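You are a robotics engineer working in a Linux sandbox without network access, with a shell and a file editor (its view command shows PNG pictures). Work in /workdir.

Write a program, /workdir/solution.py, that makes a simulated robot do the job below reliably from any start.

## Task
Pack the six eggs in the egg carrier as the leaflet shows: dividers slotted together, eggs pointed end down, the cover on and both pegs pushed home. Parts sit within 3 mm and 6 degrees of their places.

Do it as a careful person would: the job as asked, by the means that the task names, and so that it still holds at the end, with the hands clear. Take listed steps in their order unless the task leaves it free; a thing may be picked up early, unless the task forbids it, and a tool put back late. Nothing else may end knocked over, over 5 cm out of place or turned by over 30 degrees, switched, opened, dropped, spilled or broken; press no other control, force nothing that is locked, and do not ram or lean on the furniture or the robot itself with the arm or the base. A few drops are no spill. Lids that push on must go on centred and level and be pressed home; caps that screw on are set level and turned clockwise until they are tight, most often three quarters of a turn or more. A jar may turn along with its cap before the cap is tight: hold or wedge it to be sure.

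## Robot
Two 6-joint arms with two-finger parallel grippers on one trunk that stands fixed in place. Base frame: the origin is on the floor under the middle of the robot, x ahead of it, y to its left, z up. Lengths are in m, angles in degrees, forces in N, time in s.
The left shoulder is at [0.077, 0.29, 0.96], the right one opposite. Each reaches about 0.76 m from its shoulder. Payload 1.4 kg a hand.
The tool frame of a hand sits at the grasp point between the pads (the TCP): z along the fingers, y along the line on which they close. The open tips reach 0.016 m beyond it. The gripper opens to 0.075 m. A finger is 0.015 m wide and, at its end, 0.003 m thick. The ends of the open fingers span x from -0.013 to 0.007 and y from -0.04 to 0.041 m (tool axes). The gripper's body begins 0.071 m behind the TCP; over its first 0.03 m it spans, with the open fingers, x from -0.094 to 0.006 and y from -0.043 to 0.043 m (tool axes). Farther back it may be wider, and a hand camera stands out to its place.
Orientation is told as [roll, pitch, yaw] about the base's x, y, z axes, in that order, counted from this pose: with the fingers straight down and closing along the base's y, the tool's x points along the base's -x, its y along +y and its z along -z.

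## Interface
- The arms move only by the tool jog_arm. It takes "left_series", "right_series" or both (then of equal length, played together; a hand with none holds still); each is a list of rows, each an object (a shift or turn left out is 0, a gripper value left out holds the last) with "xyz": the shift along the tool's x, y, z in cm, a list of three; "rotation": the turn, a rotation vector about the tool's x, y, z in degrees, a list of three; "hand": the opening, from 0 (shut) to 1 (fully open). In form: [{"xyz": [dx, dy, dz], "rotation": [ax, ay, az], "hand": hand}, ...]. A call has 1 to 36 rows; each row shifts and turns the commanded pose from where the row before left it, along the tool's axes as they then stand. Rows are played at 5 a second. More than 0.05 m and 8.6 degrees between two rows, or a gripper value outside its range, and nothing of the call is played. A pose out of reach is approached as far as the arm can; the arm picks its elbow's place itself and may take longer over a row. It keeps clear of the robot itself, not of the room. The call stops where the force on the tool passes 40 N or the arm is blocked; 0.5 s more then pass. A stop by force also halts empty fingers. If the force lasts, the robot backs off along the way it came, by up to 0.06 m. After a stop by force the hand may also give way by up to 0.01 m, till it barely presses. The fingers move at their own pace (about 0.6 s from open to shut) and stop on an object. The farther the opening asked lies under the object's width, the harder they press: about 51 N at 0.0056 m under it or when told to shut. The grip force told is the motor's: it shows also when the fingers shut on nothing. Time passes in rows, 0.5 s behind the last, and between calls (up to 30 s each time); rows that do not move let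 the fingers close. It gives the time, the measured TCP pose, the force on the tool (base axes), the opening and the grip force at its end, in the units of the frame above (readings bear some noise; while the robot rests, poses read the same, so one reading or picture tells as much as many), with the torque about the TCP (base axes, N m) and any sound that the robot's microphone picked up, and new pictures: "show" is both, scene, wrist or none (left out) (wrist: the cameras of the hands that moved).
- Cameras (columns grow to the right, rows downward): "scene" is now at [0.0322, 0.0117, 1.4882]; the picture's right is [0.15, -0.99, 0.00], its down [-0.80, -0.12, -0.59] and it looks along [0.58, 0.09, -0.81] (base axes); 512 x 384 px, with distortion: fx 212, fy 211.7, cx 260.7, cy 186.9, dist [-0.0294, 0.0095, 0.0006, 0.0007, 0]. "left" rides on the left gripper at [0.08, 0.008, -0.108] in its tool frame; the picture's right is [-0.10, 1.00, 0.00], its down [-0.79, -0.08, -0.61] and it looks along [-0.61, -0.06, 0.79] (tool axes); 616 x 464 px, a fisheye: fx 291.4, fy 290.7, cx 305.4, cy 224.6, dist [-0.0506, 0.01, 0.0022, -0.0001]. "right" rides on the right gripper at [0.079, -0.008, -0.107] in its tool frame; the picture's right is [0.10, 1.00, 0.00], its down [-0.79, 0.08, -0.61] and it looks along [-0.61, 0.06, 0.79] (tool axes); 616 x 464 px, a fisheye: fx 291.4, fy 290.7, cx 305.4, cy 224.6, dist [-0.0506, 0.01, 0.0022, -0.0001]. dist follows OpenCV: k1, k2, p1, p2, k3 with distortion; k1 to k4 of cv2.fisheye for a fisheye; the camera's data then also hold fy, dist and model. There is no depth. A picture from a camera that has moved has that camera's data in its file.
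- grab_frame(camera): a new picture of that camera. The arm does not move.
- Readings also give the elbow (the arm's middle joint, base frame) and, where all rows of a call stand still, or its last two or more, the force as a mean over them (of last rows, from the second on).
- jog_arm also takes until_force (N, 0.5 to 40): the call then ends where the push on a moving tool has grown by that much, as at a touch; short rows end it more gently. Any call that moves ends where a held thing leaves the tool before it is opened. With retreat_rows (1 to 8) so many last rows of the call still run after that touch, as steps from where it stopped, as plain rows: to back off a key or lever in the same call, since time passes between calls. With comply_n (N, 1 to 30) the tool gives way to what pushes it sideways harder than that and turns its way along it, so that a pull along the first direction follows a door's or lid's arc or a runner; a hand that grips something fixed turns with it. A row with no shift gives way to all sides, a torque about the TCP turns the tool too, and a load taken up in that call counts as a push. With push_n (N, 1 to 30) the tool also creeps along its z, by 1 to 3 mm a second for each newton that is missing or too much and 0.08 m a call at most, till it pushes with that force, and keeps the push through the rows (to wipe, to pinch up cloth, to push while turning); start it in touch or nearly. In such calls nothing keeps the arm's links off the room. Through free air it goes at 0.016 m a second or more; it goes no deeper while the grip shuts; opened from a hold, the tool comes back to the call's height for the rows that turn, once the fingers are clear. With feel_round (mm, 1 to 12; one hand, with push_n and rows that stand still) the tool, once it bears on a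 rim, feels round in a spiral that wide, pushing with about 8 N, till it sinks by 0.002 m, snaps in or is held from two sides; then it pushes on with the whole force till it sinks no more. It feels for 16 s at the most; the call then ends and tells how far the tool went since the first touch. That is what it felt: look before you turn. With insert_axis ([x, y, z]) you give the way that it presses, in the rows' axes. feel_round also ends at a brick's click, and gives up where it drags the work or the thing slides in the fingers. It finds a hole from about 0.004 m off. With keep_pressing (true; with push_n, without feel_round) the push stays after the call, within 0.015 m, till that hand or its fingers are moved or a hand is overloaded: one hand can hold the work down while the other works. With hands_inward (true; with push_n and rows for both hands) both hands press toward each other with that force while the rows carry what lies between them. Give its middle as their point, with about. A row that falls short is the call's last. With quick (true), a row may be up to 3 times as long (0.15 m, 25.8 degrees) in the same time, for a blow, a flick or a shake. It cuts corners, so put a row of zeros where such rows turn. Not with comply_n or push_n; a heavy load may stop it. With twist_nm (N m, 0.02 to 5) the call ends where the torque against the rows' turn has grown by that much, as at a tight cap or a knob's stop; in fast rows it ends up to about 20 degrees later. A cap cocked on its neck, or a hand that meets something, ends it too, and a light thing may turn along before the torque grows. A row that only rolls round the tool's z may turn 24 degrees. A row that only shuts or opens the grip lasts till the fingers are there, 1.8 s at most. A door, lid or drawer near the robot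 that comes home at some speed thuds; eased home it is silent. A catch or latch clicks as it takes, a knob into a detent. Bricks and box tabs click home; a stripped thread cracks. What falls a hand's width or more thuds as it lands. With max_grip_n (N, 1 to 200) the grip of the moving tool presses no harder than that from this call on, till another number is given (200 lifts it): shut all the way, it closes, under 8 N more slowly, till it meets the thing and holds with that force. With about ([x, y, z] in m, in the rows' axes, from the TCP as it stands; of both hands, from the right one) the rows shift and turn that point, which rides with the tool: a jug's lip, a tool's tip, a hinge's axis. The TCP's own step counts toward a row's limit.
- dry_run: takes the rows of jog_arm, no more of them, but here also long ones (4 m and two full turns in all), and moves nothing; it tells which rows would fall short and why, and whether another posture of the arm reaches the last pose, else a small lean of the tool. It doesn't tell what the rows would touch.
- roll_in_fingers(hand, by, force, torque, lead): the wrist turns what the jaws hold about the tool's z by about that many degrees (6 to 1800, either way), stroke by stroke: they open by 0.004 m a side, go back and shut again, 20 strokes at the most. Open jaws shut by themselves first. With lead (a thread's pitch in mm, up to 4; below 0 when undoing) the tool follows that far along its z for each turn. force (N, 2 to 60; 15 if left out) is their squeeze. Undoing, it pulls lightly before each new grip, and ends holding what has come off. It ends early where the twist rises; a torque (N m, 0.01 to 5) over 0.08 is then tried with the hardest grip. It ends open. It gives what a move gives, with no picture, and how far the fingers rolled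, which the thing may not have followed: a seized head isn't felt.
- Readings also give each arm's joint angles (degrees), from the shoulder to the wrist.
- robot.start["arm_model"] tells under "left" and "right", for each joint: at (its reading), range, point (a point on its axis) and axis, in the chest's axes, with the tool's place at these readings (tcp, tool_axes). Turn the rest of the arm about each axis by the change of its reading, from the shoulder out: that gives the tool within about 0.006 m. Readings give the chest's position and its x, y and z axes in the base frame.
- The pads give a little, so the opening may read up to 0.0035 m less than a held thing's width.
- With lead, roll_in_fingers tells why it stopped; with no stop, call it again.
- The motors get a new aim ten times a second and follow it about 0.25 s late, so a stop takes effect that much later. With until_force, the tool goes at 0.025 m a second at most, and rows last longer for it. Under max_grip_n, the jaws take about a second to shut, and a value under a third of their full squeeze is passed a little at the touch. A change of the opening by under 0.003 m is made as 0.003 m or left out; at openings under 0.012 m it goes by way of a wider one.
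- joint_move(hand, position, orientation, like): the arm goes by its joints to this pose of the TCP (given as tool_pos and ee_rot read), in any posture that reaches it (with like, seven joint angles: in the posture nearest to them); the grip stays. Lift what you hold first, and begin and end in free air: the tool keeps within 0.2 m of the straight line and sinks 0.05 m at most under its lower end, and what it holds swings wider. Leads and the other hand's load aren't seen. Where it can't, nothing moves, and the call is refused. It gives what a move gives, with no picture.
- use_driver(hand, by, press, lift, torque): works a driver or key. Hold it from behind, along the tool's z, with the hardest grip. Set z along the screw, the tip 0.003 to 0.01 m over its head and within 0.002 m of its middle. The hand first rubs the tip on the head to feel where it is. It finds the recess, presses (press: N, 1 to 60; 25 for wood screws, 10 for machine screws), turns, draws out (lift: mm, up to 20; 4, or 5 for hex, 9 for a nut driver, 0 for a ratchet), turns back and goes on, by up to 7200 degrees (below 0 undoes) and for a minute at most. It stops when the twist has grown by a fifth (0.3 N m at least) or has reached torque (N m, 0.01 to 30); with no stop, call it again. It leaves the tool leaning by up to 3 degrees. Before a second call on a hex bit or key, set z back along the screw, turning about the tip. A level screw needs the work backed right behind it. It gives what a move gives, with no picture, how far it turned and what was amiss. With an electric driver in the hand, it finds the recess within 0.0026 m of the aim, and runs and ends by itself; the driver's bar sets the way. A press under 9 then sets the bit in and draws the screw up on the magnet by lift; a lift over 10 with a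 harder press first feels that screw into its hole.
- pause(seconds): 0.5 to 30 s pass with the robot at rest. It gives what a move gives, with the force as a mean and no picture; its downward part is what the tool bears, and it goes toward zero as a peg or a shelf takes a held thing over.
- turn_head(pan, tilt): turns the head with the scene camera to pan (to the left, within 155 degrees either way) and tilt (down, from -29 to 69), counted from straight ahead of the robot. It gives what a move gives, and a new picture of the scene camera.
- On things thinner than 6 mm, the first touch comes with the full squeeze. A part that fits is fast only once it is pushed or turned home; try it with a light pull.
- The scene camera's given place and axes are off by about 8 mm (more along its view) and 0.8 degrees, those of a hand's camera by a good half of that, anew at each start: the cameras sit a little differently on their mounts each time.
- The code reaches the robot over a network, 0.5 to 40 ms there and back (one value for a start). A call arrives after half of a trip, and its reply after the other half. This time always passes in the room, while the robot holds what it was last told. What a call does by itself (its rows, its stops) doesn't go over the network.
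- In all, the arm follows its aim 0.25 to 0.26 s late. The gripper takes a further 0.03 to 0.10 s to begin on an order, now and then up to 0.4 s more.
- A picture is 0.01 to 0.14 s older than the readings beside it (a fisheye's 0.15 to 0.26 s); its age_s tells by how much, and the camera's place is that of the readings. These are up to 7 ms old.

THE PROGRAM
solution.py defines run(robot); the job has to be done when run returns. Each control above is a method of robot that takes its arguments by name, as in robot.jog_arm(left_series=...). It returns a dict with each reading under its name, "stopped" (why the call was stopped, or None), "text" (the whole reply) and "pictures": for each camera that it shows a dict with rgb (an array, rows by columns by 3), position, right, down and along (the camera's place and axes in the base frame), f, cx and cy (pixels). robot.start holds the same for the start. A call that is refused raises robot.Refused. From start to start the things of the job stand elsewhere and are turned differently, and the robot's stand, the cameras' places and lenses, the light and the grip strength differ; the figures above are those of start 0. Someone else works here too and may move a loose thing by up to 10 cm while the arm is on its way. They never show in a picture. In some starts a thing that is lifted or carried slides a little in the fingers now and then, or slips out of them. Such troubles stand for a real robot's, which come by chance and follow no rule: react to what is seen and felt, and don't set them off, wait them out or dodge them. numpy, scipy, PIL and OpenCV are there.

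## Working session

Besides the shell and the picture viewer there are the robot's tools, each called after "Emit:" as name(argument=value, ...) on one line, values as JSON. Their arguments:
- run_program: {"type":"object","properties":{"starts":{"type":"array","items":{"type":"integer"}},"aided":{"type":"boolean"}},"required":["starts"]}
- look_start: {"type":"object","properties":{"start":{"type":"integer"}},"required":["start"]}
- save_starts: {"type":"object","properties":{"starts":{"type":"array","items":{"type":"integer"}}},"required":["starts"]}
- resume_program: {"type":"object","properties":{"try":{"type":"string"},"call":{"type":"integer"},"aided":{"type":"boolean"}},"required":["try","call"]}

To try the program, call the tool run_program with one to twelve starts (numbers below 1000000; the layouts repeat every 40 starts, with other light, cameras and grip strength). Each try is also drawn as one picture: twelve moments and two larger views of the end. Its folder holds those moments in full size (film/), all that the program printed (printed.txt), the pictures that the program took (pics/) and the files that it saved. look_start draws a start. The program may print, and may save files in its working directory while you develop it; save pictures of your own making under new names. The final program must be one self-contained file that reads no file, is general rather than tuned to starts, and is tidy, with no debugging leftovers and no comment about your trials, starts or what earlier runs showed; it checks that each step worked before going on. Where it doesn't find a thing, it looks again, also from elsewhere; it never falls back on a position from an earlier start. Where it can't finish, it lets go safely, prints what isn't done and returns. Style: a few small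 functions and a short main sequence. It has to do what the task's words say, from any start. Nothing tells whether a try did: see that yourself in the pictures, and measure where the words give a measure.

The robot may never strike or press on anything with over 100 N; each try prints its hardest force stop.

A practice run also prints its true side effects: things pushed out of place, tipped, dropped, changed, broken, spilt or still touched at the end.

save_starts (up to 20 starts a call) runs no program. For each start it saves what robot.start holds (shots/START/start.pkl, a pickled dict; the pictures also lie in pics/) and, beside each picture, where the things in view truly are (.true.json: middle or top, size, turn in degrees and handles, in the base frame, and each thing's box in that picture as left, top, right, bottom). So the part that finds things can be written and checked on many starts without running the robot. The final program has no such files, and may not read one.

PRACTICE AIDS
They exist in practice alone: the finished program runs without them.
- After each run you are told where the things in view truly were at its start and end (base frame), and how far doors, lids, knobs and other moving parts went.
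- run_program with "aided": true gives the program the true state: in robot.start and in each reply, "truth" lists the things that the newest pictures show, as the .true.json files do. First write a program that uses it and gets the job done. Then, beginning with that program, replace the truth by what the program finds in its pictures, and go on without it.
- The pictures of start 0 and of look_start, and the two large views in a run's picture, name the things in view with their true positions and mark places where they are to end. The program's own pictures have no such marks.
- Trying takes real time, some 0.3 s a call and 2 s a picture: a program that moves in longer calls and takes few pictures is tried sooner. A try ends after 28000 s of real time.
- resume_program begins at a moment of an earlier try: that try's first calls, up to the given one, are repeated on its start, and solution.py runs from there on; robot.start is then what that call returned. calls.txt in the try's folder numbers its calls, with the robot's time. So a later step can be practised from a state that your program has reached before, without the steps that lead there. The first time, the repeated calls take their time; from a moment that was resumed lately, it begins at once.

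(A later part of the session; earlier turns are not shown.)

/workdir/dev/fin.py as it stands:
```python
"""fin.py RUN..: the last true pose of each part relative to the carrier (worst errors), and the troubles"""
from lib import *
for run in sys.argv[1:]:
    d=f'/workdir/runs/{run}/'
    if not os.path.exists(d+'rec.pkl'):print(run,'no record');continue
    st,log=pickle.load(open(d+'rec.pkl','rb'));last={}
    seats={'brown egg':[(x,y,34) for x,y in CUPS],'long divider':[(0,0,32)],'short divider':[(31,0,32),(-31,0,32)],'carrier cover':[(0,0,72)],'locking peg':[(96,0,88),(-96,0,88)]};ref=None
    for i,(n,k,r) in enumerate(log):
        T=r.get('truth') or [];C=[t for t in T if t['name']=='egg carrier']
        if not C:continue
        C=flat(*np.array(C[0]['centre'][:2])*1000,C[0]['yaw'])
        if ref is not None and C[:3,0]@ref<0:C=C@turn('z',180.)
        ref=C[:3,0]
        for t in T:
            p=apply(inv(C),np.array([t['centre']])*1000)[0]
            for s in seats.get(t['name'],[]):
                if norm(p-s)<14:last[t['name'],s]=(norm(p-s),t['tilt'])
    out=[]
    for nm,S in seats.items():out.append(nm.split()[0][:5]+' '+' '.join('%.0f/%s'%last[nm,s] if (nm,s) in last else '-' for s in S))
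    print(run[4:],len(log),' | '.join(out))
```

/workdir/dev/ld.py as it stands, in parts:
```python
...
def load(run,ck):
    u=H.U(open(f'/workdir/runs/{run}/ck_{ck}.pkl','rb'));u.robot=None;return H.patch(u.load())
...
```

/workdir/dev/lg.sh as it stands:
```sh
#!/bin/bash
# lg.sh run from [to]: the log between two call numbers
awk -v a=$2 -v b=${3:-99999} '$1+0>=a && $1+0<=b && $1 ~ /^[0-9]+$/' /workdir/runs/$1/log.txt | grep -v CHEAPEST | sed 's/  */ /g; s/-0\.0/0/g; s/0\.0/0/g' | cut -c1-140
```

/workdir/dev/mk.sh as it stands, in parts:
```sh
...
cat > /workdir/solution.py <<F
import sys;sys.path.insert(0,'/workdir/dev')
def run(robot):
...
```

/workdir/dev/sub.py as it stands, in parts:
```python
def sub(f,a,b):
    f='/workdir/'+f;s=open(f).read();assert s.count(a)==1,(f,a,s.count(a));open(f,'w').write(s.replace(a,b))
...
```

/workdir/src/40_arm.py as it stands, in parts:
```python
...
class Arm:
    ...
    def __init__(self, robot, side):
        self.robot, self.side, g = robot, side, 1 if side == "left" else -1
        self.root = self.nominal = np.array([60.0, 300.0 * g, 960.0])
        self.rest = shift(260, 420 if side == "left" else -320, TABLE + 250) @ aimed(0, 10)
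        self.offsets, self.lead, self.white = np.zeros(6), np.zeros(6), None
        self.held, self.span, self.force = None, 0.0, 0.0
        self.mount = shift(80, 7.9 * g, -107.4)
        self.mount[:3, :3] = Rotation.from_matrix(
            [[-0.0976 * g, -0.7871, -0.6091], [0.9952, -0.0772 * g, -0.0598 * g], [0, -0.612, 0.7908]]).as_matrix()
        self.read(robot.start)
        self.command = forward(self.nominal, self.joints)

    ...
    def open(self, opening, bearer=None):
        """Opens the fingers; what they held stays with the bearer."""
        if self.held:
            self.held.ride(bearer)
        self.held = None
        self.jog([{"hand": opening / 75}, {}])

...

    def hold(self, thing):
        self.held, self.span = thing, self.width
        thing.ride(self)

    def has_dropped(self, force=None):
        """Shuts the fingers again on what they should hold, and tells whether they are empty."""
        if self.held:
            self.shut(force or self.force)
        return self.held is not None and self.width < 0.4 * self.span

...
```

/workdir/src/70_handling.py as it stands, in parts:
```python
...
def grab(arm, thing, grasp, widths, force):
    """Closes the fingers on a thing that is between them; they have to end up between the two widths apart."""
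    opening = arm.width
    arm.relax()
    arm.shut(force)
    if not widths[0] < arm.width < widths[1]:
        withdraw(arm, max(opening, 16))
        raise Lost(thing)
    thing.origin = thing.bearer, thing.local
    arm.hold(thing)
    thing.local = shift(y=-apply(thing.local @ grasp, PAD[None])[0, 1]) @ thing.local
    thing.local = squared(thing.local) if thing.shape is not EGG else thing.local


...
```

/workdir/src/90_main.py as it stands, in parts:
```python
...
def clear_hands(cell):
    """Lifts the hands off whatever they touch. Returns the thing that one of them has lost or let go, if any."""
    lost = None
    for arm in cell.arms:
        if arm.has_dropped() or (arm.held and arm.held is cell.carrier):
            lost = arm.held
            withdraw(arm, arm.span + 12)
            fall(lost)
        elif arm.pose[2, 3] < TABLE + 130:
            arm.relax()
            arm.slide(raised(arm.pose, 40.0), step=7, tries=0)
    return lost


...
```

Emit:
run_program(starts=[6,13,14,15,16,17,18,19,20,21], aided=true)

```text
start 6: the program ran to its end; ended at 492 s after 443 calls; force stops 0; side effects: none; picture: runs/036_start6/film.png
truly, at the start (base frame, m): egg carrier middle [0.554, 0.059, 0.791], turned -145.0 degrees; long divider middle [0.56, 0.39, 0.76], turned -90.0 degrees; short divider middle [0.61, 0.39, 0.76], turned -90.0 degrees; short divider middle [0.66, 0.39, 0.76], turned -90.0 degrees; brown egg middle [0.397, -0.125, 0.774], turned -90.0 degrees; brown egg middle [0.472, -0.125, 0.774], turned -90.0 degrees; brown egg middle [0.397, -0.2, 0.774], turned -90.0 degrees; brown egg middle [0.472, -0.2, 0.774], turned -90.0 degrees; brown egg middle [0.397, -0.275, 0.774], turned -90.0 degrees; brown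 egg middle [0.472, -0.275, 0.774], turned -90.0 degrees; carrier cover middle [0.437, 0.427, 0.768], turned -100.0 degrees; locking peg middle [0.563, -0.133, 0.75], turned -105.0 degrees; locking peg middle [0.564, -0.266, 0.75], turned 135.0 degrees
truly, at the end (base frame, m): egg carrier middle [0.407, 0.058, 0.791], turned -92.0 degrees; long divider middle [0.407, 0.058, 0.772], turned 89.0 degrees; short divider middle [0.407, 0.089, 0.772], turned -2.0 degrees; short divider middle [0.643, 0.373, 0.754], turned -87.0 degrees; brown egg middle [0.397, -0.125, 0.774], turned -90.0 degrees; brown egg middle [0.472, -0.125, 0.774], turned -90.0 degrees; brown egg middle [0.397, -0.2, 0.774], turned -90.0 degrees; brown egg middle [0.472, -0.2, 0.774], turned -90.0 degrees; brown egg middle [0.397, -0.275, 0.774], turned -90.0 degrees; brown egg middle [0.472, -0.275, 0.774], turned -90.0 degrees; carrier cover middle [0.437, 0.427, 0.768], turned -100.0 degrees; locking peg middle [0.563, -0.133, 0.75], turned -105.0 degrees; locking peg middle [0.564, -0.266, 0.75], turned 135.0 degrees
43 bringing the carrier near / approach : the carrier is not where it was
422 divider 3 of 3 / travel : the left arm was stopped: it can go no farther
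430 divider 3 of 3 / travel : the left arm was stopped: it can go no farther
438 divider 3 of 3 / travel : the left arm was stopped: it can go no farther
439 divider 3 of 3 / travel : the left arm was stopped: it can go no farther
440 divider 3 of 3 / travel : the left arm was stopped: it can go no farther
441 divider 3 of 3 / travel : the left arm was stopped: it can go no farther
442 divider 3 of 3 / travel : the left arm was stopped: it can go no farther
NOT DONE divider 3 of 3 the left arm was stopped: it can go no farther
cpu 63

start 13: the program ran to its end; ended at 1354 s after 1495 calls; force stops 0; side effects: none; picture: runs/036_start13/film.png
truly, at the start (base frame, m): egg carrier middle [0.554, 0.133, 0.791], turned 44.0 degrees; long divider middle [0.56, 0.44, 0.76], turned -90.0 degrees; short divider middle [0.61, 0.44, 0.76], turned -90.0 degrees; short divider middle [0.66, 0.44, 0.76], turned -90.0 degrees; brown egg middle [0.397, -0.075, 0.774], turned -90.0 degrees; brown egg middle [0.472, -0.075, 0.774], turned -90.0 degrees; brown egg middle [0.397, -0.15, 0.774], turned -90.0 degrees; brown egg middle [0.472, -0.15, 0.774], turned -90.0 degrees; brown egg middle [0.397, -0.225, 0.774], turned -90.0 degrees; brown egg middle [0.472, -0.225, 0.774], turned -90.0 degrees; carrier cover middle [0.407, 0.443, 0.768], turned -87.0 degrees; locking peg middle [0.658, -0.028, 0.75], turned -156.0 degrees; locking peg middle [0.593, -0.188, 0.75], turned -84.0 degrees
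truly, at the end (base frame, m): egg carrier middle [0.403, 0.089, 0.791], turned 90.0 degrees; carrier cover middle [0.402, 0.089, 0.812], turned 90.0 degrees; locking peg middle [0.403, 0.185, 0.828], turned 90.0 degrees; locking peg middle [0.402, -0.008, 0.828], turned -90.0 degrees
525 egg 1 of 6 / inspect : the egg is not where it was
1271 peg 2 of 2 / approach : the peg is not where it was
cpu 94

start 14: the program ran to its end; ended at 1389 s after 1482 calls; force stops 0; side effects: none; picture: runs/036_start14/film.png
truly, at the start (base frame, m): egg carrier middle [0.404, 0.103, 0.791], turned 177.0 degrees; long divider middle [0.41, 0.44, 0.76], turned -90.0 degrees; short divider middle [0.46, 0.44, 0.76], turned -90.0 degrees; short divider middle [0.51, 0.44, 0.76], turned -90.0 degrees; brown egg middle [0.247, -0.075, 0.774], turned -90.0 degrees; brown egg middle [0.322, -0.075, 0.774], turned -90.0 degrees; brown egg middle [0.247, -0.15, 0.774], turned -90.0 degrees; brown egg middle [0.322, -0.15, 0.774], turned -90.0 degrees; brown egg middle [0.247, -0.225, 0.774], turned -90.0 degrees; brown egg middle [0.322, -0.225, 0.774], turned -90.0 degrees; carrier cover middle [0.289, 0.506, 0.768], turned -101.0 degrees; locking peg middle [0.434, -0.12, 0.75], turned 68.0 degrees; locking peg middle [0.442, -0.296, 0.75], turned -154.0 degrees
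truly, at the end (base frame, m): egg carrier middle [0.34, 0.088, 0.791], turned -90.0 degrees; carrier cover middle [0.339, 0.088, 0.812], turned 90.0 degrees; locking peg middle [0.339, 0.184, 0.828], turned 90.0 degrees; locking peg middle [0.339, -0.008, 0.828], turned -90.0 degrees
774 egg 5 of 6 / travel : no clear way for the left arm
774 egg 5 of 6 / travel : no clear way for the left arm
1268 peg 2 of 2 / approach : the peg is not where it was
cpu 101

start 15: the program ran to its end; ended at 1318 s after 1388 calls; force stops 0; side effects: none; picture: runs/036_start15/film.png
truly, at the start (base frame, m): egg carrier middle [0.401, 0.015, 0.791], turned -76.0 degrees; long divider middle [0.46, 0.29, 0.76], turned -90.0 degrees; short divider middle [0.51, 0.29, 0.76], turned -90.0 degrees; short divider middle [0.56, 0.29, 0.76], turned -90.0 degrees; brown egg middle [0.297, -0.225, 0.774], turned -90.0 degrees; brown egg middle [0.372, -0.225, 0.774], turned -90.0 degrees; brown egg middle [0.297, -0.3, 0.774], turned -90.0 degrees; brown egg middle [0.372, -0.3, 0.774], turned -90.0 degrees; brown egg middle [0.281, -0.511, 0.768], turned 173.0 degrees; brown egg middle [0.372, -0.375, 0.774], turned -90.0 degrees; carrier cover middle [0.346, 0.381, 0.768], turned 98.0 degrees; locking peg middle [0.561, -0.219, 0.75], turned -128.0 degrees; locking peg middle [0.558, -0.322, 0.75], turned -145.0 degrees
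truly, at the end (base frame, m): egg carrier middle [0.333, 0.0, 0.791], turned -89.0 degrees; carrier cover middle [0.332, 0.0, 0.812], turned -89.0 degrees; locking peg middle [0.331, 0.096, 0.828], turned 91.0 degrees; locking peg middle [0.335, -0.096, 0.828], turned -89.0 degrees
cpu 92

start 16: the program ran to its end; ended at 997 s after 952 calls; force stops 0; side effects: market egg broken; picture: runs/036_start16/film.png
truly, at the start (base frame, m): egg carrier middle [0.485, 0.181, 0.791], turned 35.0 degrees; long divider middle [0.46, 0.49, 0.76], turned -90.0 degrees; short divider middle [0.51, 0.49, 0.76], turned -90.0 degrees; short divider middle [0.56, 0.49, 0.76], turned -90.0 degrees; brown egg middle [0.297, -0.025, 0.774], turned -90.0 degrees; brown egg middle [0.372, -0.025, 0.774], turned -90.0 degrees; brown egg middle [0.297, -0.1, 0.774], turned -90.0 degrees; brown egg middle [0.372, -0.1, 0.774], turned -90.0 degrees; brown egg middle [0.297, -0.175, 0.774], turned -90.0 degrees; brown egg middle [0.372, -0.175, 0.774], turned -90.0 degrees; carrier cover middle [0.328, 0.497, 0.768], turned 100.0 degrees; locking peg middle [0.472, -0.008, 0.75], turned -97.0 degrees; locking peg middle [0.546, -0.077, 0.75], turned -72.0 degrees
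truly, at the end (base frame, m): egg carrier middle [0.336, 0.14, 0.791], turned 90.0 degrees; long divider middle [0.336, 0.14, 0.772], turned 90.0 degrees; short divider middle [0.336, 0.171, 0.772], turned 0.0 degrees; short divider middle [0.336, 0.109, 0.772], turned -1.0 degrees; brown egg middle [0.368, 0.202, 0.774], turned -58.0 degrees; brown egg middle [0.305, 0.202, 0.774], turned -15.0 degrees; brown egg middle [0.367, 0.14, 0.774], turned 11.0 degrees; brown egg middle [4.653, -9.096, -59.972], turned -86.0 degrees; brown egg middle [0.297, -0.175, 0.774], turned -90.0 degrees; brown egg middle [0.372, -0.175, 0.774], turned -90.0 degrees; carrier cover middle [0.328, 0.497, 0.768], turned 100.0 degrees; locking peg middle [0.472, -0.008, 0.75], turned -97.0 degrees; locking peg middle [0.546, -0.077, 0.75], turned -72.0 degrees
680 egg 4 of 6 / travel : the left arm was stopped: stopped in row 12 (left hand): the held thing left the tool; the commanded pose is now the measured one
747 egg 4 of 6 / refind : the egg cannot be found
750 egg 4 of 6 / approach : the egg is not where it was
815 egg 4 of 6 / refind : the egg cannot be found
818 egg 4 of 6 / approach : the egg is not where it was
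883 egg 4 of 6 / refind : the egg cannot be found
886 egg 4 of 6 / approach : the egg is not where it was
951 egg 4 of 6 / refind : the egg cannot be found
NOT DONE egg 4 of 6 the egg cannot be found
cpu 62

start 17: the program ran to its end; ended at 107 s after 42 calls; force stops 0; side effects: none; picture: runs/036_start17/film.png
truly, at the start (base frame, m): egg carrier middle [0.455, -0.003, 0.791], turned -118.0 degrees; long divider middle [0.46, 0.29, 0.76], turned -90.0 degrees; short divider middle [0.51, 0.29, 0.76], turned -90.0 degrees; short divider middle [0.56, 0.29, 0.76], turned -90.0 degrees; brown egg middle [0.297, -0.225, 0.774], turned -90.0 degrees; brown egg middle [0.372, -0.225, 0.774], turned -90.0 degrees; brown egg middle [0.297, -0.3, 0.774], turned -90.0 degrees; brown egg middle [0.372, -0.3, 0.774], turned -90.0 degrees; brown egg middle [0.297, -0.375, 0.774], turned -90.0 degrees; brown egg middle [0.372, -0.375, 0.774], turned -90.0 degrees; carrier cover middle [0.322, 0.315, 0.768], turned 98.0 degrees; locking peg middle [0.522, -0.245, 0.75], turned -117.0 degrees; locking peg middle [0.53, -0.327, 0.75], turned -161.0 degrees
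truly, at the end (base frame, m): egg carrier middle [0.455, -0.003, 0.791], turned -118.0 degrees; long divider middle [0.46, 0.29, 0.76], turned -90.0 degrees; short divider middle [0.51, 0.29, 0.76], turned -90.0 degrees; short divider middle [0.56, 0.29, 0.76], turned -90.0 degrees; brown egg middle [0.297, -0.225, 0.774], turned -90.0 degrees; brown egg middle [0.372, -0.225, 0.774], turned -90.0 degrees; brown egg middle [0.297, -0.3, 0.774], turned -90.0 degrees; brown egg middle [0.372, -0.3, 0.774], turned -90.0 degrees; brown egg middle [0.297, -0.375, 0.774], turned -90.0 degrees; brown egg middle [0.372, -0.375, 0.774], turned -90.0 degrees; carrier cover middle [0.322, 0.315, 0.768], turned 98.0 degrees; locking peg middle [0.522, -0.245, 0.75], turned -117.0 degrees; locking peg middle [0.53, -0.327, 0.75], turned -161.0 degrees
NOT DONE bringing the carrier near the carrier cannot be brought within reach
cpu 28

start 18: the program ran to its end; ended at 1334 s after 1464 calls; force stops 0; side effects: none; picture: runs/036_start18/film.png
truly, at the start (base frame, m): egg carrier middle [0.487, 0.13, 0.791], turned 5.0 degrees; long divider middle [0.46, 0.44, 0.76], turned -90.0 degrees; short divider middle [0.51, 0.44, 0.76], turned -90.0 degrees; short divider middle [0.56, 0.44, 0.76], turned -90.0 degrees; brown egg middle [0.298, -0.075, 0.774], turned -90.0 degrees; brown egg middle [0.451, -0.029, 0.768], turned -9.0 degrees; brown egg middle [0.298, -0.15, 0.774], turned -90.0 degrees; brown egg middle [0.373, -0.15, 0.774], turned -90.0 degrees; brown egg middle [0.297, -0.225, 0.774], turned -90.0 degrees; brown egg middle [0.372, -0.225, 0.774], turned -90.0 degrees; carrier cover middle [0.336, 0.414, 0.768], turned -79.0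 degrees; locking peg middle [0.526, -0.134, 0.75], turned 37.0 degrees; locking peg middle [0.452, -0.225, 0.75], turned -109.0 degrees
truly, at the end (base frame, m): egg carrier middle [0.336, 0.115, 0.791], turned 89.0 degrees; carrier cover middle [0.335, 0.117, 0.812], turned 89.0 degrees; locking peg middle [0.338, 0.211, 0.828], turned 89.0 degrees; locking peg middle [0.335, 0.019, 0.828], turned -91.0 degrees
1074 peg 1 of 2 / approach : the peg is not where it was
cpu 88

start 19: the program ran to its end; ended at 1251 s after 1349 calls; force stops 0; side effects: none; picture: runs/036_start19/film.png
truly, at the start (base frame, m): egg carrier middle [0.363, 0.173, 0.791], turned 31.0 degrees; long divider middle [0.41, 0.49, 0.76], turned -90.0 degrees; short divider middle [0.46, 0.49, 0.76], turned -90.0 degrees; short divider middle [0.51, 0.49, 0.76], turned -90.0 degrees; brown egg middle [0.247, -0.025, 0.774], turned -90.0 degrees; brown egg middle [0.322, -0.025, 0.774], turned -90.0 degrees; brown egg middle [0.247, -0.1, 0.774], turned -90.0 degrees; brown egg middle [0.322, -0.1, 0.774], turned -90.0 degrees; brown egg middle [0.247, -0.175, 0.774], turned -90.0 degrees; brown egg middle [0.322, -0.175, 0.774], turned -90.0 degrees; carrier cover middle [0.269, 0.472, 0.768], turned -86.0 degrees; locking peg middle [0.439, 0.004, 0.75], turned 105.0 degrees; locking peg middle [0.438, -0.067, 0.75], turned -118.0 degrees; leaflet middle [0.663, 0.022, 0.873], turned -74.0 degrees
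truly, at the end (base frame, m): egg carrier middle [0.331, 0.144, 0.791], turned 90.0 degrees; carrier cover middle [0.33, 0.143, 0.812], turned 90.0 degrees; locking peg middle [0.33, 0.24, 0.828], turned 90.0 degrees; locking peg middle [0.33, 0.046, 0.828], turned -90.0 degrees
cpu 71

start 20: the program ran to its end; ended at 831 s after 882 calls; force stops 0; side effects: none; picture: runs/036_start20/film.png
truly, at the start (base frame, m): egg carrier middle [0.57, 0.043, 0.791], turned -164.0 degrees; long divider middle [0.56, 0.34, 0.76], turned -90.0 degrees; short divider middle [0.61, 0.34, 0.76], turned -90.0 degrees; short divider middle [0.66, 0.34, 0.76], turned -90.0 degrees; brown egg middle [0.397, -0.175, 0.774], turned -90.0 degrees; brown egg middle [0.472, -0.175, 0.774], turned -90.0 degrees; brown egg middle [0.397, -0.25, 0.774], turned -90.0 degrees; brown egg middle [0.472, -0.25, 0.774], turned -90.0 degrees; brown egg middle [0.397, -0.325, 0.774], turned -90.0 degrees; brown egg middle [0.472, -0.325, 0.774], turned -90.0 degrees; carrier cover middle [0.408, 0.288, 0.768], turned -90.0 degrees; locking peg middle [0.702, -0.106, 0.75], turned 158.0 degrees; locking peg middle [0.554, -0.212, 0.75], turned -70.0 degrees
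truly, at the end (base frame, m): egg carrier middle [0.401, -0.003, 0.791], turned -91.0 degrees; long divider middle [0.402, -0.003, 0.772], turned 89.0 degrees; short divider middle [0.403, 0.029, 0.772], turned -1.0 degrees; short divider middle [0.645, 0.329, 0.754], turned -90.0 degrees; brown egg middle [0.397, -0.175, 0.774], turned -90.0 degrees; brown egg middle [0.472, -0.175, 0.774], turned -90.0 degrees; brown egg middle [0.397, -0.25, 0.774], turned -90.0 degrees; brown egg middle [0.472, -0.25, 0.774], turned -90.0 degrees; brown egg middle [0.397, -0.325, 0.774], turned -90.0 degrees; brown egg middle [0.472, -0.325, 0.774], turned -90.0 degrees; carrier cover middle [0.408, 0.288, 0.768], turned -90.0 degrees; locking peg middle [0.702, -0.106, 0.75], turned 158.0 degrees; locking peg middle [0.554, -0.212, 0.75], turned -70.0 degrees
370 divider 2 of 3 / put : the divider does not go into its place
503 divider 2 of 3 / put : the divider does not go into its place
635 divider 2 of 3 / put : the divider does not go into its place
NOT DONE divider 3 of 3 the divider or its place is out of reach
cpu 90

start 21: the program ran to its end; ended at 766 s after 797 calls; force stops 0; side effects: none; picture: runs/036_start21/film.png
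truly, at the start (base frame, m): egg carrier middle [0.572, 0.038, 0.791], turned -174.0 degrees; long divider middle [0.56, 0.34, 0.76], turned -90.0 degrees; short divider middle [0.61, 0.34, 0.76], turned -90.0 degrees; short divider middle [0.66, 0.34, 0.76], turned -90.0 degrees; brown egg middle [0.397, -0.175, 0.774], turned -90.0 degrees; brown egg middle [0.653, -0.141, 0.768], turned -11.0 degrees; brown egg middle [0.397, -0.25, 0.774], turned -90.0 degrees; brown egg middle [0.472, -0.25, 0.774], turned -90.0 degrees; brown egg middle [0.405, -0.391, 0.768], turned -156.0 degrees; brown egg middle [0.472, -0.325, 0.774], turned -90.0 degrees; carrier cover middle [0.451, 0.295, 0.768], turned -90.0 degrees; locking peg middle [0.539, -0.123, 0.75], turned 90.0 degrees; locking peg middle [0.551, -0.293, 0.75], turned -147.0 degrees
truly, at the end (base frame, m): egg carrier middle [0.401, 0.004, 0.791], turned 91.0 degrees; long divider middle [0.401, 0.004, 0.772], turned 91.0 degrees; short divider middle [0.401, -0.026, 0.772], turned 1.0 degrees; short divider middle [0.641, 0.332, 0.749], turned -89.0 degrees; brown egg middle [0.397, -0.175, 0.774], turned -90.0 degrees; brown egg middle [0.653, -0.141, 0.768], turned -11.0 degrees; brown egg middle [0.397, -0.25, 0.774], turned -90.0 degrees; brown egg middle [0.472, -0.25, 0.774], turned -90.0 degrees; brown egg middle [0.405, -0.391, 0.768], turned -156.0 degrees; brown egg middle [0.472, -0.325, 0.774], turned -90.0 degrees; carrier cover middle [0.451, 0.295, 0.768], turned -90.0 degrees; locking peg middle [0.539, -0.123, 0.75], turned 90.0 degrees; locking peg middle [0.551, -0.293, 0.75], turned -147.0 degrees
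43 bringing the carrier near / approach : the carrier is not where it was
737 divider 3 of 3 / approach : the fingers do not get round the divider
NOT DONE divider 3 of 3 the divider is not where it was
cpu 61
```

```bash
cd /workdir; python3 dev/fin.py 036_start{13,14,15,18,19}; dev/lg.sh 036_start6 385 443 | head -60; python3 - <<'E'
import pickle
st,log=pickle.load(open('/workdir/runs/036_start6/rec.pkl','rb'))
for c in (422,430,438,439):
    print(c,log[c-1][2]['text'][:420].replace('\n',' | '), len(log[c-1][1]['left_series']))
E
```

```text
start13 1495 brown 0/1 1/2 0/0 0/0 0/1 0/0 | long 0/0 | short 0/0 0/0 | carri 1/0 | locki 0/0 1/0
start14 1482 brown 0/1 0/1 0/1 0/1 0/0 0/0 | long 0/0 | short 1/0 0/0 | carri 1/0 | locki 1/0 1/0
start15 1388 brown 1/0 0/0 1/2 0/1 1/0 0/1 | long 0/0 | short 0/0 1/0 | carri 1/0 | locki 0/0 0/0
start18 1464 brown 1/0 1/1 1/0 1/1 1/0 1/0 | long 1/0 | short 1/0 1/0 | carri 2/0 | locki 0/0 1/0
start19 1349 brown 0/2 0/0 0/0 0/1 0/3 1/0 | long 0/0 | short 1/0 0/0 | carri 1/0 | locki 1/0 2/0
 389 slide l 7 calls way [0 0 45.0] err [0.5 -1.4 1.8 0.1 -0.5 -0.3] lead [-0.4 0.3 4.7]
 389 REFIND divider
 390 travel l [551.6 398.1 953.0] q [ 11. 43. 55. 61. -7. -18.]
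 393 travel l [564.4 342.8 953.0] q [ 3. 44. 51. 63. 10. 16.]
 396 travel l [290 420 1000] q [ 24. -2. 102. 71. -3. -25.]
 399 travel l [370 400 990] q [ 19. -4. 109. 49. -8. -18.]
 402 travel l [400 160 1000] q [-25. 4. 100. 48. 9. 10.]
 405 travel l [290 130 1000] q [-35. 4. 96. 72. 7. 23.]
 408 travel l [260 420 990] q [ 26. -6. 108. 72. -3. -28.]
 409 travel r [280 -130 1000] q [ 34. 2. 97. 73. -3. -34.]
 412 travel r [400 -110 1000] q [ 32. 6. 97. 47. -12. -24.]
 415 travel r [400 -310 990] q [ -3. -5. 111. 41. 4. 2.]
 418 travel r [290 -320 1000] q [ -6. -9. 108. 70. 3. 5.]
 420 APPROACH divider
 421 travel r [260 -320 990] q [ -6. -14. 114. 71. 3. 5.]
 422 FAILED in travel : the left arm was stopped: it can go no farther
 422 RECOVER
 429 slide l 6 calls way [-3.4 -3.9 39.3] err [-0.1 -0.4 -0.4 0.2 -0.1 0] lead [0.8 -2.4 5.4]
 429 APPROACH divider
 430 FAILED in travel : the left arm was stopped: it can go no farther
 430 RECOVER
 437 slide l 6 calls way [-3.7 -3.9 39.3] err [0.2 0.8 -0.5 0.2 0 0] lead [2.0 -2.5 3.9]
 437 APPROACH divider
 438 FAILED in travel : the left arm was stopped: it can go no farther
 438 RECOVER
 438 APPROACH divider
 439 FAILED in travel : the left arm was stopped: it can go no farther
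 439 RECOVER
 439 APPROACH divider
 440 FAILED in travel : the left arm was stopped: it can go no farther
 440 RECOVER
 440 APPROACH divider
 441 FAILED in travel : the left arm was stopped: it can go no farther
 441 RECOVER
 441 APPROACH divider
 442 FAILED in travel : the left arm was stopped: it can go no farther
 442 ##### finish
 443 travel l [260 420 990] q [ 26. -7. 110. 71. -3. -27.]Traceback (most recent call last):
  File "<stdin>", line 4, in <module>
KeyError: 'text'
```

```bash
cd /workdir && dev/lg.sh 036_start21 385 800 | grep -v "slide" | cut -c1-120 | awk 'NR<14 || $1>640' | head -70; cat dev/rd.py
```

```text
 387 see l rack 0.93 moved [0.9 0.1 -0.5 0 0 0]
 400 see l rack 0.92 moved [0.8 -1.3 0 0.1 0 -0.2]
 409 see l rack 0.92 moved [0.1 -0.9 0.1 0 0 0]
 417 shut l 0
 426 RECOVER
 433 REFIND divider
 434 travel l [545.3 358.5 926.5] q [ 8. 34. 78. 41. -10. -14.]
 437 travel l [553.5 296.1 926.5] q [-3. 34. 76. 42. 13. 20.]
 439 APPROACH divider
 440 travel l [647.6 348.9 828.4] q [ 6. 62. 50. 46. 8. 83.]
 442 see l rack 0.94 moved [-1.4 2.3 0.6 0 0 0.2]
 450 see l rack 0.92 moved [0.3 -0.1 -0.5 0 0.1 0.1]
 463 see l rack 0.92 moved [1.0 -1.1 -0.3 0.1 -0.1 -0.2]
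 641 see l rack 0.90 moved [0.3 -3.3 -0.5 0 0 -0.2]
 654 see l rack 0.79 moved [1.1 1.7 0.3 -0.2 -0.2 0.3]
 663 see l rack 0.85 moved [-0.3 0.7 0 0 0.1 -0.1]
 671 shut l 0
 680 RECOVER
 687 REFIND divider
 688 travel l [545.7 359.7 926.8] q [ 9. 34. 78. 41. -10. -15.]
 691 travel l [554.0 297.3 926.8] q [-3. 34. 76. 42. 13. 20.]
 693 APPROACH divider
 694 travel l [648.3 355.9 829.7] q [10. 68. 38. 54. -3. 82.]
 696 see l rack 0.91 moved [-0.5 0.6 1.1 0 0.3 0.3]
 706 see l rack 0.94 moved [1.5 -1.7 -0.5 -0.1 0 -0.3]
 719 see l rack 0.93 moved [3.3 1.1 0.1 0 0 0]
 728 see l rack 0.94 moved [2.4 0.7 -0.2 -0.1 0 0.1]
 737 see l rack 0.93 moved [0.5 0.6 0.2 0 0 0.1]
 737 FAILED in approach : the fingers do not get round the divider
 737 RECOVER
 744 APPROACH divider
 745 travel l [655.2 351.8 829.2] q [ 7. 66. 44. 49. 7. 83.]
 747 see l rack 0.93 moved [-7.5 -2.4 -0.1 0.1 0.1 0]
 753 see l rack 0.92 moved [-0.8 -0.5 -0.5 0 0 0]
 766 see l rack 0.91 moved [0.6 2.1 -0.1 0 0 0.2]
 772 see l rack 0.92 moved [-0.3 0.5 -0.2 0 0 0]
 780 shut l 0
 789 ##### finish
 797 travel l [260 420 990] q [ 26. -5. 107. 73. -3. -24.]
"""rd.py RUN lo hi side pat: readings and truth per call"""
import pickle,sys,numpy as np
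run,lo,hi,side,pat=sys.argv[1],int(sys.argv[2]),int(sys.argv[3]),sys.argv[4],sys.argv[5]
st,log=pickle.load(open(f'/workdir/runs/{run}/rec.pkl','rb'));prev=None
for i,(n,k,d) in enumerate(log):
    if not lo<=i+1<=hi:continue
    T=' '.join('(%.0f,%.0f,%.0f t%s y%s)'%(*np.array(t['centre'])*1000-(0,0,740),t.get('tilt'),t['yaw']) for t in d.get('truth') or [] if pat in t['name'])
    s=''
    if side+'_width' in d:s='t%.1f p%s w%.1f g%.0f F%s'%(d['time_s'],(np.array(d[side+'_tool_pos'])*1000-(0,0,740)).round(1),d[side+'_width']*1000,d[side+'_grip_force'],d[side+'_force'])
    print(i+1,n[:5],s,T if T!=prev else '');prev=T
```

```bash
cd /workdir && cat > dev/dv.py <<'E'
"""dv.py RUN lo hi: the hand and the farthest divider"""
import pickle,sys,numpy as np
run,lo,hi=sys.argv[1],int(sys.argv[2]),int(sys.argv[3])
st,log=pickle.load(open(f'/workdir/runs/{run}/rec.pkl','rb'));prev=None
for i,(n,k,d) in enumerate(log):
    if not lo<=i+1<=hi or 'left_width' not in d:continue
    T=[t for t in d.get('truth') or [] if 'divider' in t['name']][-1:]
    T=' '.join('(%.0f,%.0f,%.0f t%s y%s)'%(*np.array(t['centre'])*1000-(0,0,740),t.get('tilt'),t['yaw']) for t in T)
    print(i+1,n[:3],len(k.get('left_series',[])),'p%s r%s w%.1f F%s'%((np.array(d['left_tool_pos'])*1000-(0,0,740)).round(0),np.round(d['left_ee_rot']),d['left_width']*1000,np.round(d['left_force'])),T if T!=prev else '',[x for x in d if 'reach' in x] or '');prev=T
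E
dev/lg.sh 036_start6 335 390 | cut -c1-125; python3 dev/dv.py 036_start6 352 384; dev/lg.sh 036_start21 370 420 | cut -c1-125;  python3 dev/dv.py 036_start21 340 386
```

```text
 337 see l carrier 0.90 moved [-0.6 0.2 0.8 -0.1 0.2 0.1]
 337 see r divider 0.64 moved [0 -0.5 -0.5 0.1 -0.1 0.3]
 337 => divider [30.7 1.4 20.7] ypr [-90.3 0 -0.6] F [-0.2 -0.3 -1.4]
 337 APPROVE divider
 337 CHECKPOINT 4
 337 ##### divider 3 of 3
 337 APPROACH divider
 338 travel r [260 -320 990] q [ -6. -14. 114. 71. 4. 6.]
 339 travel l [643.4 399.1 828.0] q [11. 62. 48. 46. 6. 75.]
 341 see l rack 0.95 moved [0 1.7 0.3 -0.4 0.3 0.2]
 348 slide l 7 calls way [5.7 6.0 -31.7] err [0.2 0.2 -1.0 -0.3 -0.2 0] lead [0.9 1.7 -3.3]
 350 see l rack 0.95 moved [-0.1 0.2 0 -0.1 -0.1 0]
 361 slide l 11 calls way [4.1 1.9 -19.7] err [-0.3 -0.7 -0.6 0 0.1 -0.1] lead [1.4 1.3 3.6]
 363 see l rack 0.90 moved [0.1 -0.4 0.2 0 0 0]
 366 slide l 3 calls way [1.1 -0.4 1.5] err [-0.1 0.2 0.8 -0.1 0.1 0] lead [2.8 1.2 5.4]
 368 see l rack 0.93 moved [0.4 -0.4 0 0 0.1 -0.1]
 375 slide l 6 calls way [0.2 -0.8 -7.2] err [0.3 -0.2 0.8 0.1 0.1 0] lead [-0.6 -1.3 -3.4]
 377 shut l 4.5
 379 shut l 1.5
 379 RECOVER
 380 shut l 1.5
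 389 slide l 7 calls way [0 0 45.0] err [0.5 -1.4 1.8 0.1 -0.5 -0.3] lead [-0.4 0.3 4.7]
 389 REFIND divider
 390 travel l [551.6 398.1 953.0] q [ 11. 43. 55. 61. -7. -18.]
352 jog 1 p[653. 396.  45.] r[-21. -11.  90.] w21.5 F[-3. -1.  1.] (660,390,20 t0 y-90.0) 
353 jog 1 p[654. 397.  43.] r[-21. -11.  90.] w21.5 F[-9. -2.  1.]  
354 jog 1 p[653. 397.  36.] r[-21. -11.  90.] w21.5 F[-4. -2.  1.]  
355 jog 1 p[653. 397.  32.] r[-21. -11.  90.] w21.5 F[-4. -1.  1.]  
356 jog 1 p[655. 397.  32.] r[-21. -11.  90.] w21.5 F[-9. -2.  1.]  
357 jog 1 p[655. 398.  31.] r[-21. -11.  90.] w21.5 F[1. 1. 0.]  
358 jog 1 p[654. 397.  31.] r[-20. -11.  90.] w21.5 F[-4. -1. -0.]  
359 jog 1 p[654. 397.  30.] r[-21. -11.  90.] w21.5 F[ 2.  0. -0.]  
360 jog 1 p[654. 398.  30.] r[-21. -11.  90.] w21.5 F[ 1.  0. -1.]  
361 jog 1 p[654. 396.  32.] r[-21. -11.  90.] w21.5 F[11.  2. -2.]  
362 pau 0 p[654. 397.  31.] r[-21. -11.  90.] w21.5 F[ 2.  0. -0.]  
364 jog 1 p[654. 397.  31.] r[-21. -11.  90.] w21.5 F[ 3.  2. -1.]  
365 jog 1 p[654. 396.  32.] r[-21. -11.  90.] w21.5 F[ 2.  1. -0.]  
366 jog 1 p[654. 397.  34.] r[-21. -11.  90.] w21.5 F[-0. -0. -0.]  
367 pau 0 p[655. 397.  34.] r[-21. -11.  90.] w21.5 F[-0.  0. -1.]  
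369 jog 2 p[655. 397.  35.] r[-21. -11.  90.] w7.3 F[ 1. -1. -1.]  
370 jog 1 p[655. 397.  35.] r[-21. -11.  90.] w7.3 F[-0.  0. -0.]  
371 jog 1 p[656. 397.  35.] r[-21. -11.  90.] w7.3 F[-2. -1.  1.]  
372 jog 1 p[658. 399.  32.] r[-21. -11.  90.] w7.3 F[-11.  -2.   0.] (661,390,20 t5 y-90.0) 
373 jog 1 p[656. 397.  29.] r[-21. -11.  90.] w7.3 F[-5. -1.  1.] (659,390,20 t3 y-90.0) 
374 jog 1 p[656. 396.  29.] r[-21. -11.  90.] w7.3 F[-0.  1.  0.]  
375 jog 1 p[655. 396.  29.] r[-21. -11.  90.] w7.3 F[-4.  0.  0.] (659,390,20 t6 y-90.0) 
376 jog 1 p[655. 397.  29.] r[-21. -11.  90.] w7.3 F[-3. -0. -0.] (659,390,20 t7 y-90.0) 
377 jog 4 p[654. 397.  29.] r[-21. -11.  90.] w4.5 F[ 1. -1.  1.] (659,390,20 t10 y-90.0) 
378 jog 22 p[643. 366.  86.] r[-23. -49.  96.] w2.0 F[-8.  2.  0.] (650,372,68 t47 y-82.0) 
379 jog 4 p[643. 368.  91.] r[-23. -50.  97.] w1.5 F[ 2. -0. -1.] (650,375,72 t48 y-82.0) 
380 jog 4 p[643. 368.  91.] r[-23. -50.  97.] w1.5 F[ 2. -0. -0.]  
381 jog 1 p[643. 369.  91.] r[-23. -50.  96.] w1.5 F[-2.  1. -0.] (649,375,72 t48 y-82.0) 
382 jog 2 p[643. 369.  92.] r[-23. -50.  96.] w16.5 F[-2.  0. -0.] (643,373,14 t115 y-87.0) 
383 jog 1 p[643. 368.  96.] r[-22. -50.  96.] w16.5 F[-2.  0. -2.]  
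384 jog 1 p[644. 369. 101.] r[-22. -50.  96.] w16.5 F[-1.  1. -0.]  
 372 travel l [553.2 296.5 926.0] q [-3. 34. 77. 42. 13. 20.]
 374 APPROACH divider
 375 travel l [647.3 349.4 827.9] q [ 6. 62. 50. 45. 8. 83.]
 377 see l rack 0.92 moved [-1.5 1.6 0.9 -0.2 0 0.3]
 385 slide l 8 calls way [3.3 4.8 -32.0] err [0.3 1.0 -0.8 0.1 -0.2 0] lead [0.9 1.5 -3.6]
 387 see l rack 0.93 moved [0.9 0.1 -0.5 0 0 0]
 398 slide l 11 calls way [5.3 0.8 -20.6] err [-2.2 -0.5 -4.3 0.1 0 0] lead [1.6 -0.4 0.1]
 400 see l rack 0.92 moved [0.8 -1.3 0 0.1 0 -0.2]
 407 slide l 7 calls way [2.1 -1.7 3.4] err [-0.2 -0.8 -0.1 -0.1 0.1 -0.1] lead [0.6 -1.6 -2.9]
 409 see l rack 0.92 moved [0.1 -0.9 0.1 0 0 0]
 415 slide l 5 calls way [0.6 -0.2 -4.6] err [0.7 -0.1 0.6 0.2 -0.5 0.1] lead [-1.1 -0.5 -6.3]
 417 shut l 0
340 jog 1 p[661. 349.  32.] r[-22. -10.  93.] w21.7 F[10.  1. -1.] (660,340,20 t0 y-90.0) 
341 jog 1 p[660. 350.  30.] r[-21. -10.  93.] w21.7 F[0. 1. 0.]  
342 jog 1 p[660. 350.  30.] r[-21. -10.  93.] w21.7 F[ 0. -1. -0.]  
343 jog 1 p[660. 351.  30.] r[-21. -10.  93.] w21.7 F[-12.  -1.   1.]  
344 jog 1 p[660. 349.  30.] r[-21. -10.  93.] w21.7 F[ 9.  1. -1.]  
345 jog 1 p[659. 349.  29.] r[-21. -10.  93.] w21.7 F[2. 1. 0.]  
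346 pau 0 p[659. 349.  28.] r[-21. -10.  93.] w21.7 F[ 1. -0. -0.]  
348 jog 2 p[660. 349.  30.] r[-21. -10.  93.] w7.3 F[-2. -0. -0.] (659,340,20 t10 y-90.0) 
349 jog 1 p[660. 349.  30.] r[-21. -10.  93.] w7.3 F[-2.  1. -0.]  
350 jog 1 p[660. 351.  26.] r[-22. -10.  93.] w7.3 F[-9. -1.  2.]  
351 jog 1 p[661. 348.  24.] r[-22. -10.  93.] w7.3 F[-10.   0.   2.] (659,340,20 t8 y-90.0) 
352 jog 1 p[660. 348.  24.] r[-22. -10.  93.] w7.4 F[0. 1. 1.] (659,340,20 t10 y-90.0) 
353 jog 1 p[660. 348.  24.] r[-21. -10.  93.] w7.3 F[-13.  -1.   2.]  
354 jog 1 p[660. 348.  24.] r[-21. -10.  93.] w7.3 F[-3.  0.  0.]  
355 jog 1 p[660. 348.  25.] r[-21. -10.  93.] w7.3 F[-3. -0. -0.]  
356 jog 4 p[660. 348.  25.] r[-21. -10.  93.] w4.6 F[-3. -2.  0.]  
357 jog 22 p[652. 319.  90.] r[-27. -48. 100.] w2.2 F[1. 0. 0.] (653,321,76 t50 y-81.0) 
358 jog 4 p[650. 321.  90.] r[-26. -49. 100.] w1.6 F[ 0. -1. -1.] (651,323,76 t50 y-82.0) 
359 jog 4 p[650. 321.  90.] r[-26. -49. 100.] w1.6 F[ 0. -1. -0.]  
360 jog 1 p[650. 320.  90.] r[-26. -49. 100.] w1.6 F[ 1. -1. -0.] (650,323,76 t50 y-82.0) 
361 jog 2 p[650. 320.  90.] r[-26. -49. 100.] w16.6 F[-0.  0. -0.] (641,332,9 t90 y-89.0) 
362 jog 1 p[649. 320.  92.] r[-26. -49.  99.] w16.6 F[ 4. -1. -0.]  
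363 jog 1 p[649. 321. 102.] r[-25. -49.  99.] w16.6 F[-9.  2. -0.]  
364 jog 1 p[650. 319. 109.] r[-26. -49.  99.] w16.6 F[10. -3. -2.]  
365 jog 1 p[652. 319. 118.] r[-27. -49. 100.] w16.6 F[-10.   3.   0.]  
366 jog 1 p[651. 320. 119.] r[-26. -49. 100.] w16.6 F[ 1. -1.  0.]  
367 jog 1 p[651. 320. 129.] r[-27. -49. 100.] w16.6 F[-8.  3. -1.]  
368 jog 1 p[651. 320. 133.] r[-26. -49.  99.] w16.6 F[ 0.  0. -2.]  
369 jog 21 p[544. 351. 172.] r[ -2. -28.  -8.] w75.0 F[ 5. -0.  0.]  
370 pau 0 p[544. 352. 172.] r[ -2. -28.  -8.] w75.0 F[2. 0. 1.]  
372 jog 7 p[552. 294. 176.] r[  2. -30.  20.] w75.0 F[-3.  1. -0.]  
373 pau 0 p[552. 294. 176.] r[  2. -30.  20.] w75.0 F[-1.  1. -0.]  
375 jog 17 p[651. 344.  82.] r[-22. -10.  93.] w21.8 F[4. 1. 1.]  
376 pau 0 p[650. 344.  82.] r[-22. -10.  93.] w21.8 F[0. 0. 0.]  
378 jog 1 p[652. 344.  82.] r[-22. -10.  93.] w21.8 F[9. 0. 0.]  
379 jog 1 p[651. 344.  75.] r[-22. -10.  93.] w21.8 F[-9. -1.  1.]  
380 jog 1 p[651. 346.  67.] r[-22. -10.  93.] w21.8 F[-5. -1.  0.]  
381 jog 1 p[652. 346.  62.] r[-21. -10.  93.] w21.8 F[-8. -2.  1.]  
382 jog 1 p[652. 347.  60.] r[-22. -10.  93.] w21.8 F[7. 1. 0.]  
383 jog 1 p[652. 349.  56.] r[-21. -10.  93.] w21.8 F[-10.  -2.   1.]  
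384 jog 1 p[653. 347.  48.] r[-21. -10.  93.] w21.8 F[-10.  -1.   2.]  
385 jog 1 p[654. 350.  49.] r[-21. -10.  93.] w21.8 F[-3. -0.  0.]  
386 pau 0 p[654. 350.  49.] r[-21. -10.  93.] w21.8 F[-3. -0.  0.]  
```

```bash
cd /workdir && python3 - <<'E'
import sys;sys.path.insert(0,'/workdir/dev')
from sub import *
sub('src/40_arm.py','''    def hold(self, thing):
        self.held, self.span = thing, self.width
''','''    def hold(self, thing, narrowest):
        self.held, self.narrowest = thing, narrowest
''')
sub('src/40_arm.py','self.held, self.span, self.force','self.held, self.narrowest, self.force')
sub('src/40_arm.py','self.width < 0.4 * self.span','self.width < 0.6 * self.narrowest')
sub('src/70_handling.py','arm.hold(thing)','arm.hold(thing, widths[0])')
sub('src/90_main.py','arm.span + 12','arm.width + 12')
E
dev/lg.sh 036_start20 185 300 | grep -v "see" | cut -c1-125;  python3 dev/rel.py 036_start20 short 236 243 250 256 262 270 280| cut -c1-200
```

```text
 198 slide l 14 calls way [0.4 0.8 -31.3] err [0.9 -0.3 2.0 -0.3 -0.3 0.1] lead [-2.3 2.9 -8.0]
 201 => divider [-1.1 -0.1 20.9] ypr [0.3 0.2 -0.3] grip [2.1 -0.3 27.4] F [1.3 -1.1 4.6]
 210 slide l 7 calls way [0 0 45.0] err [-0.3 -0.3 -0.6 0.1 0.2 0] lead [0.9 -2.2 4.9]
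 213 => divider [-2.5 -0.3 21.1] ypr [-0.1 0.2 0] F [0.2 -0.3 -0.9]
 213 APPROVE divider
 213 CHECKPOINT 3
 213 ##### divider 2 of 3
 213 APPROACH divider
 214 travel r [260 -320 990] q [ -4. -17. 116. 69. 1. 7.]
 215 travel l [601.2 332.5 832.0] q [ -2. 64. 41. 67. 1. -89.]
 224 slide l 7 calls way [2.1 1.9 -28.5] err [0.4 -0.1 0.6 0 0 -0.4] lead [-1.0 1.8 -3.1]
 237 slide l 11 calls way [1.2 -0.3 -23.0] err [-1.7 0.1 -2.7 0 0.4 0] lead [1.3 0 3.6]
 243 slide l 4 calls way [2.2 -1.7 3.0] err [-0.2 -0.4 0.3 -0.1 0.1 0] lead [-0.2 -1.1 0.7]
 249 slide l 3 calls way [0 -0.5 -6.6] err [-0.2 0.4 -0.6 0.1 -0.2 0] lead [-1.2 -1.6 -2.9]
 251 shut l 2.1
 253 shut l 1.8
 253 PUT
 254 travel l [415.2 26.3 841.6] q [-33. 66. 37. 84. -3. 31.]
 255 travel r [332.2 -77.7 931.8] q [ 34. -7. 129. 17. 16. 21.]
 258 => divider [28.8 -1.3 69.2] ypr [-89.6 1.8 -1.2] grip [10.8 -0.3 30.7] F [-0.6 0.8 0.4]
 268 slide l 10 calls way [-1.8 1.4 -14.3] err [19.5 -10.4 -0.7 -3.2 -5.6 0.1] lead [-8.0 8.0 8.0]
 271 => divider [18.7 -18.7 54.1] ypr [-90.4 0.4 -3.1] grip [10.5 -0.2 30.7] F [-1.6 0.4 0.8]
 277 slide l 5 calls way [-18.0 11.6 -0.7] err [13.3 -6.0 -4.6 -2.0 -4.3 0] lead [-12.0 12.0 11.1]
 280 => divider [23.9 -13.1 49.1] ypr [-90.1 1.9 -2.2] grip [9.9 -0.2 30.9] F [0.9 -0.5 -0.8]
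 290 slide l 10 calls way [-12.8 7.1 6.0] err [20.1 -10.9 -0.2 -3.2 -5.9 0.1] lead [-8.0 8.0 8.0]
 293 => divider [20 -21.0 54.7] ypr [-90 0 -3.1] grip [10.2 -0.3 30.8] F [-0.6 0.3 -0.2]
 299 slide l 5 calls way [-18.1 11.4 0.6] err [15.0 -7.0 -4.3 -2.3 -4.7 0.2] lead [-12.0 12.0 9.2]
236 [401.  -3.] [-346.6  203.    20. ] y1 t0 [-347.5  253.    20. ] y1 t0
243 [401.  -3.] [-346.6  203.    20. ] y1 t0 [-347.5  253.    20. ] y1 t0
250 [401.  -3.] [-346.6  202.    20. ] y1 t4 [-347.5  253.    20. ] y1 t0
256 [401.  -3.] [-29.    2.5  80. ] y-90 t2 [-347.5  253.    20. ] y1 t0
262 [401.  -3.] [-20.3  15.6  61. ] y89 t2 [-347.5  253.    20. ] y1 t0
270 [401.  -3.] [-19.3  19.7  65. ] y89 t2 [-347.5  253.    20. ] y1 t0
280 [401.  -3.] [-24.2  13.6  60. ] y-90 t2 [-347.5  253.    20. ] y1 t0
```

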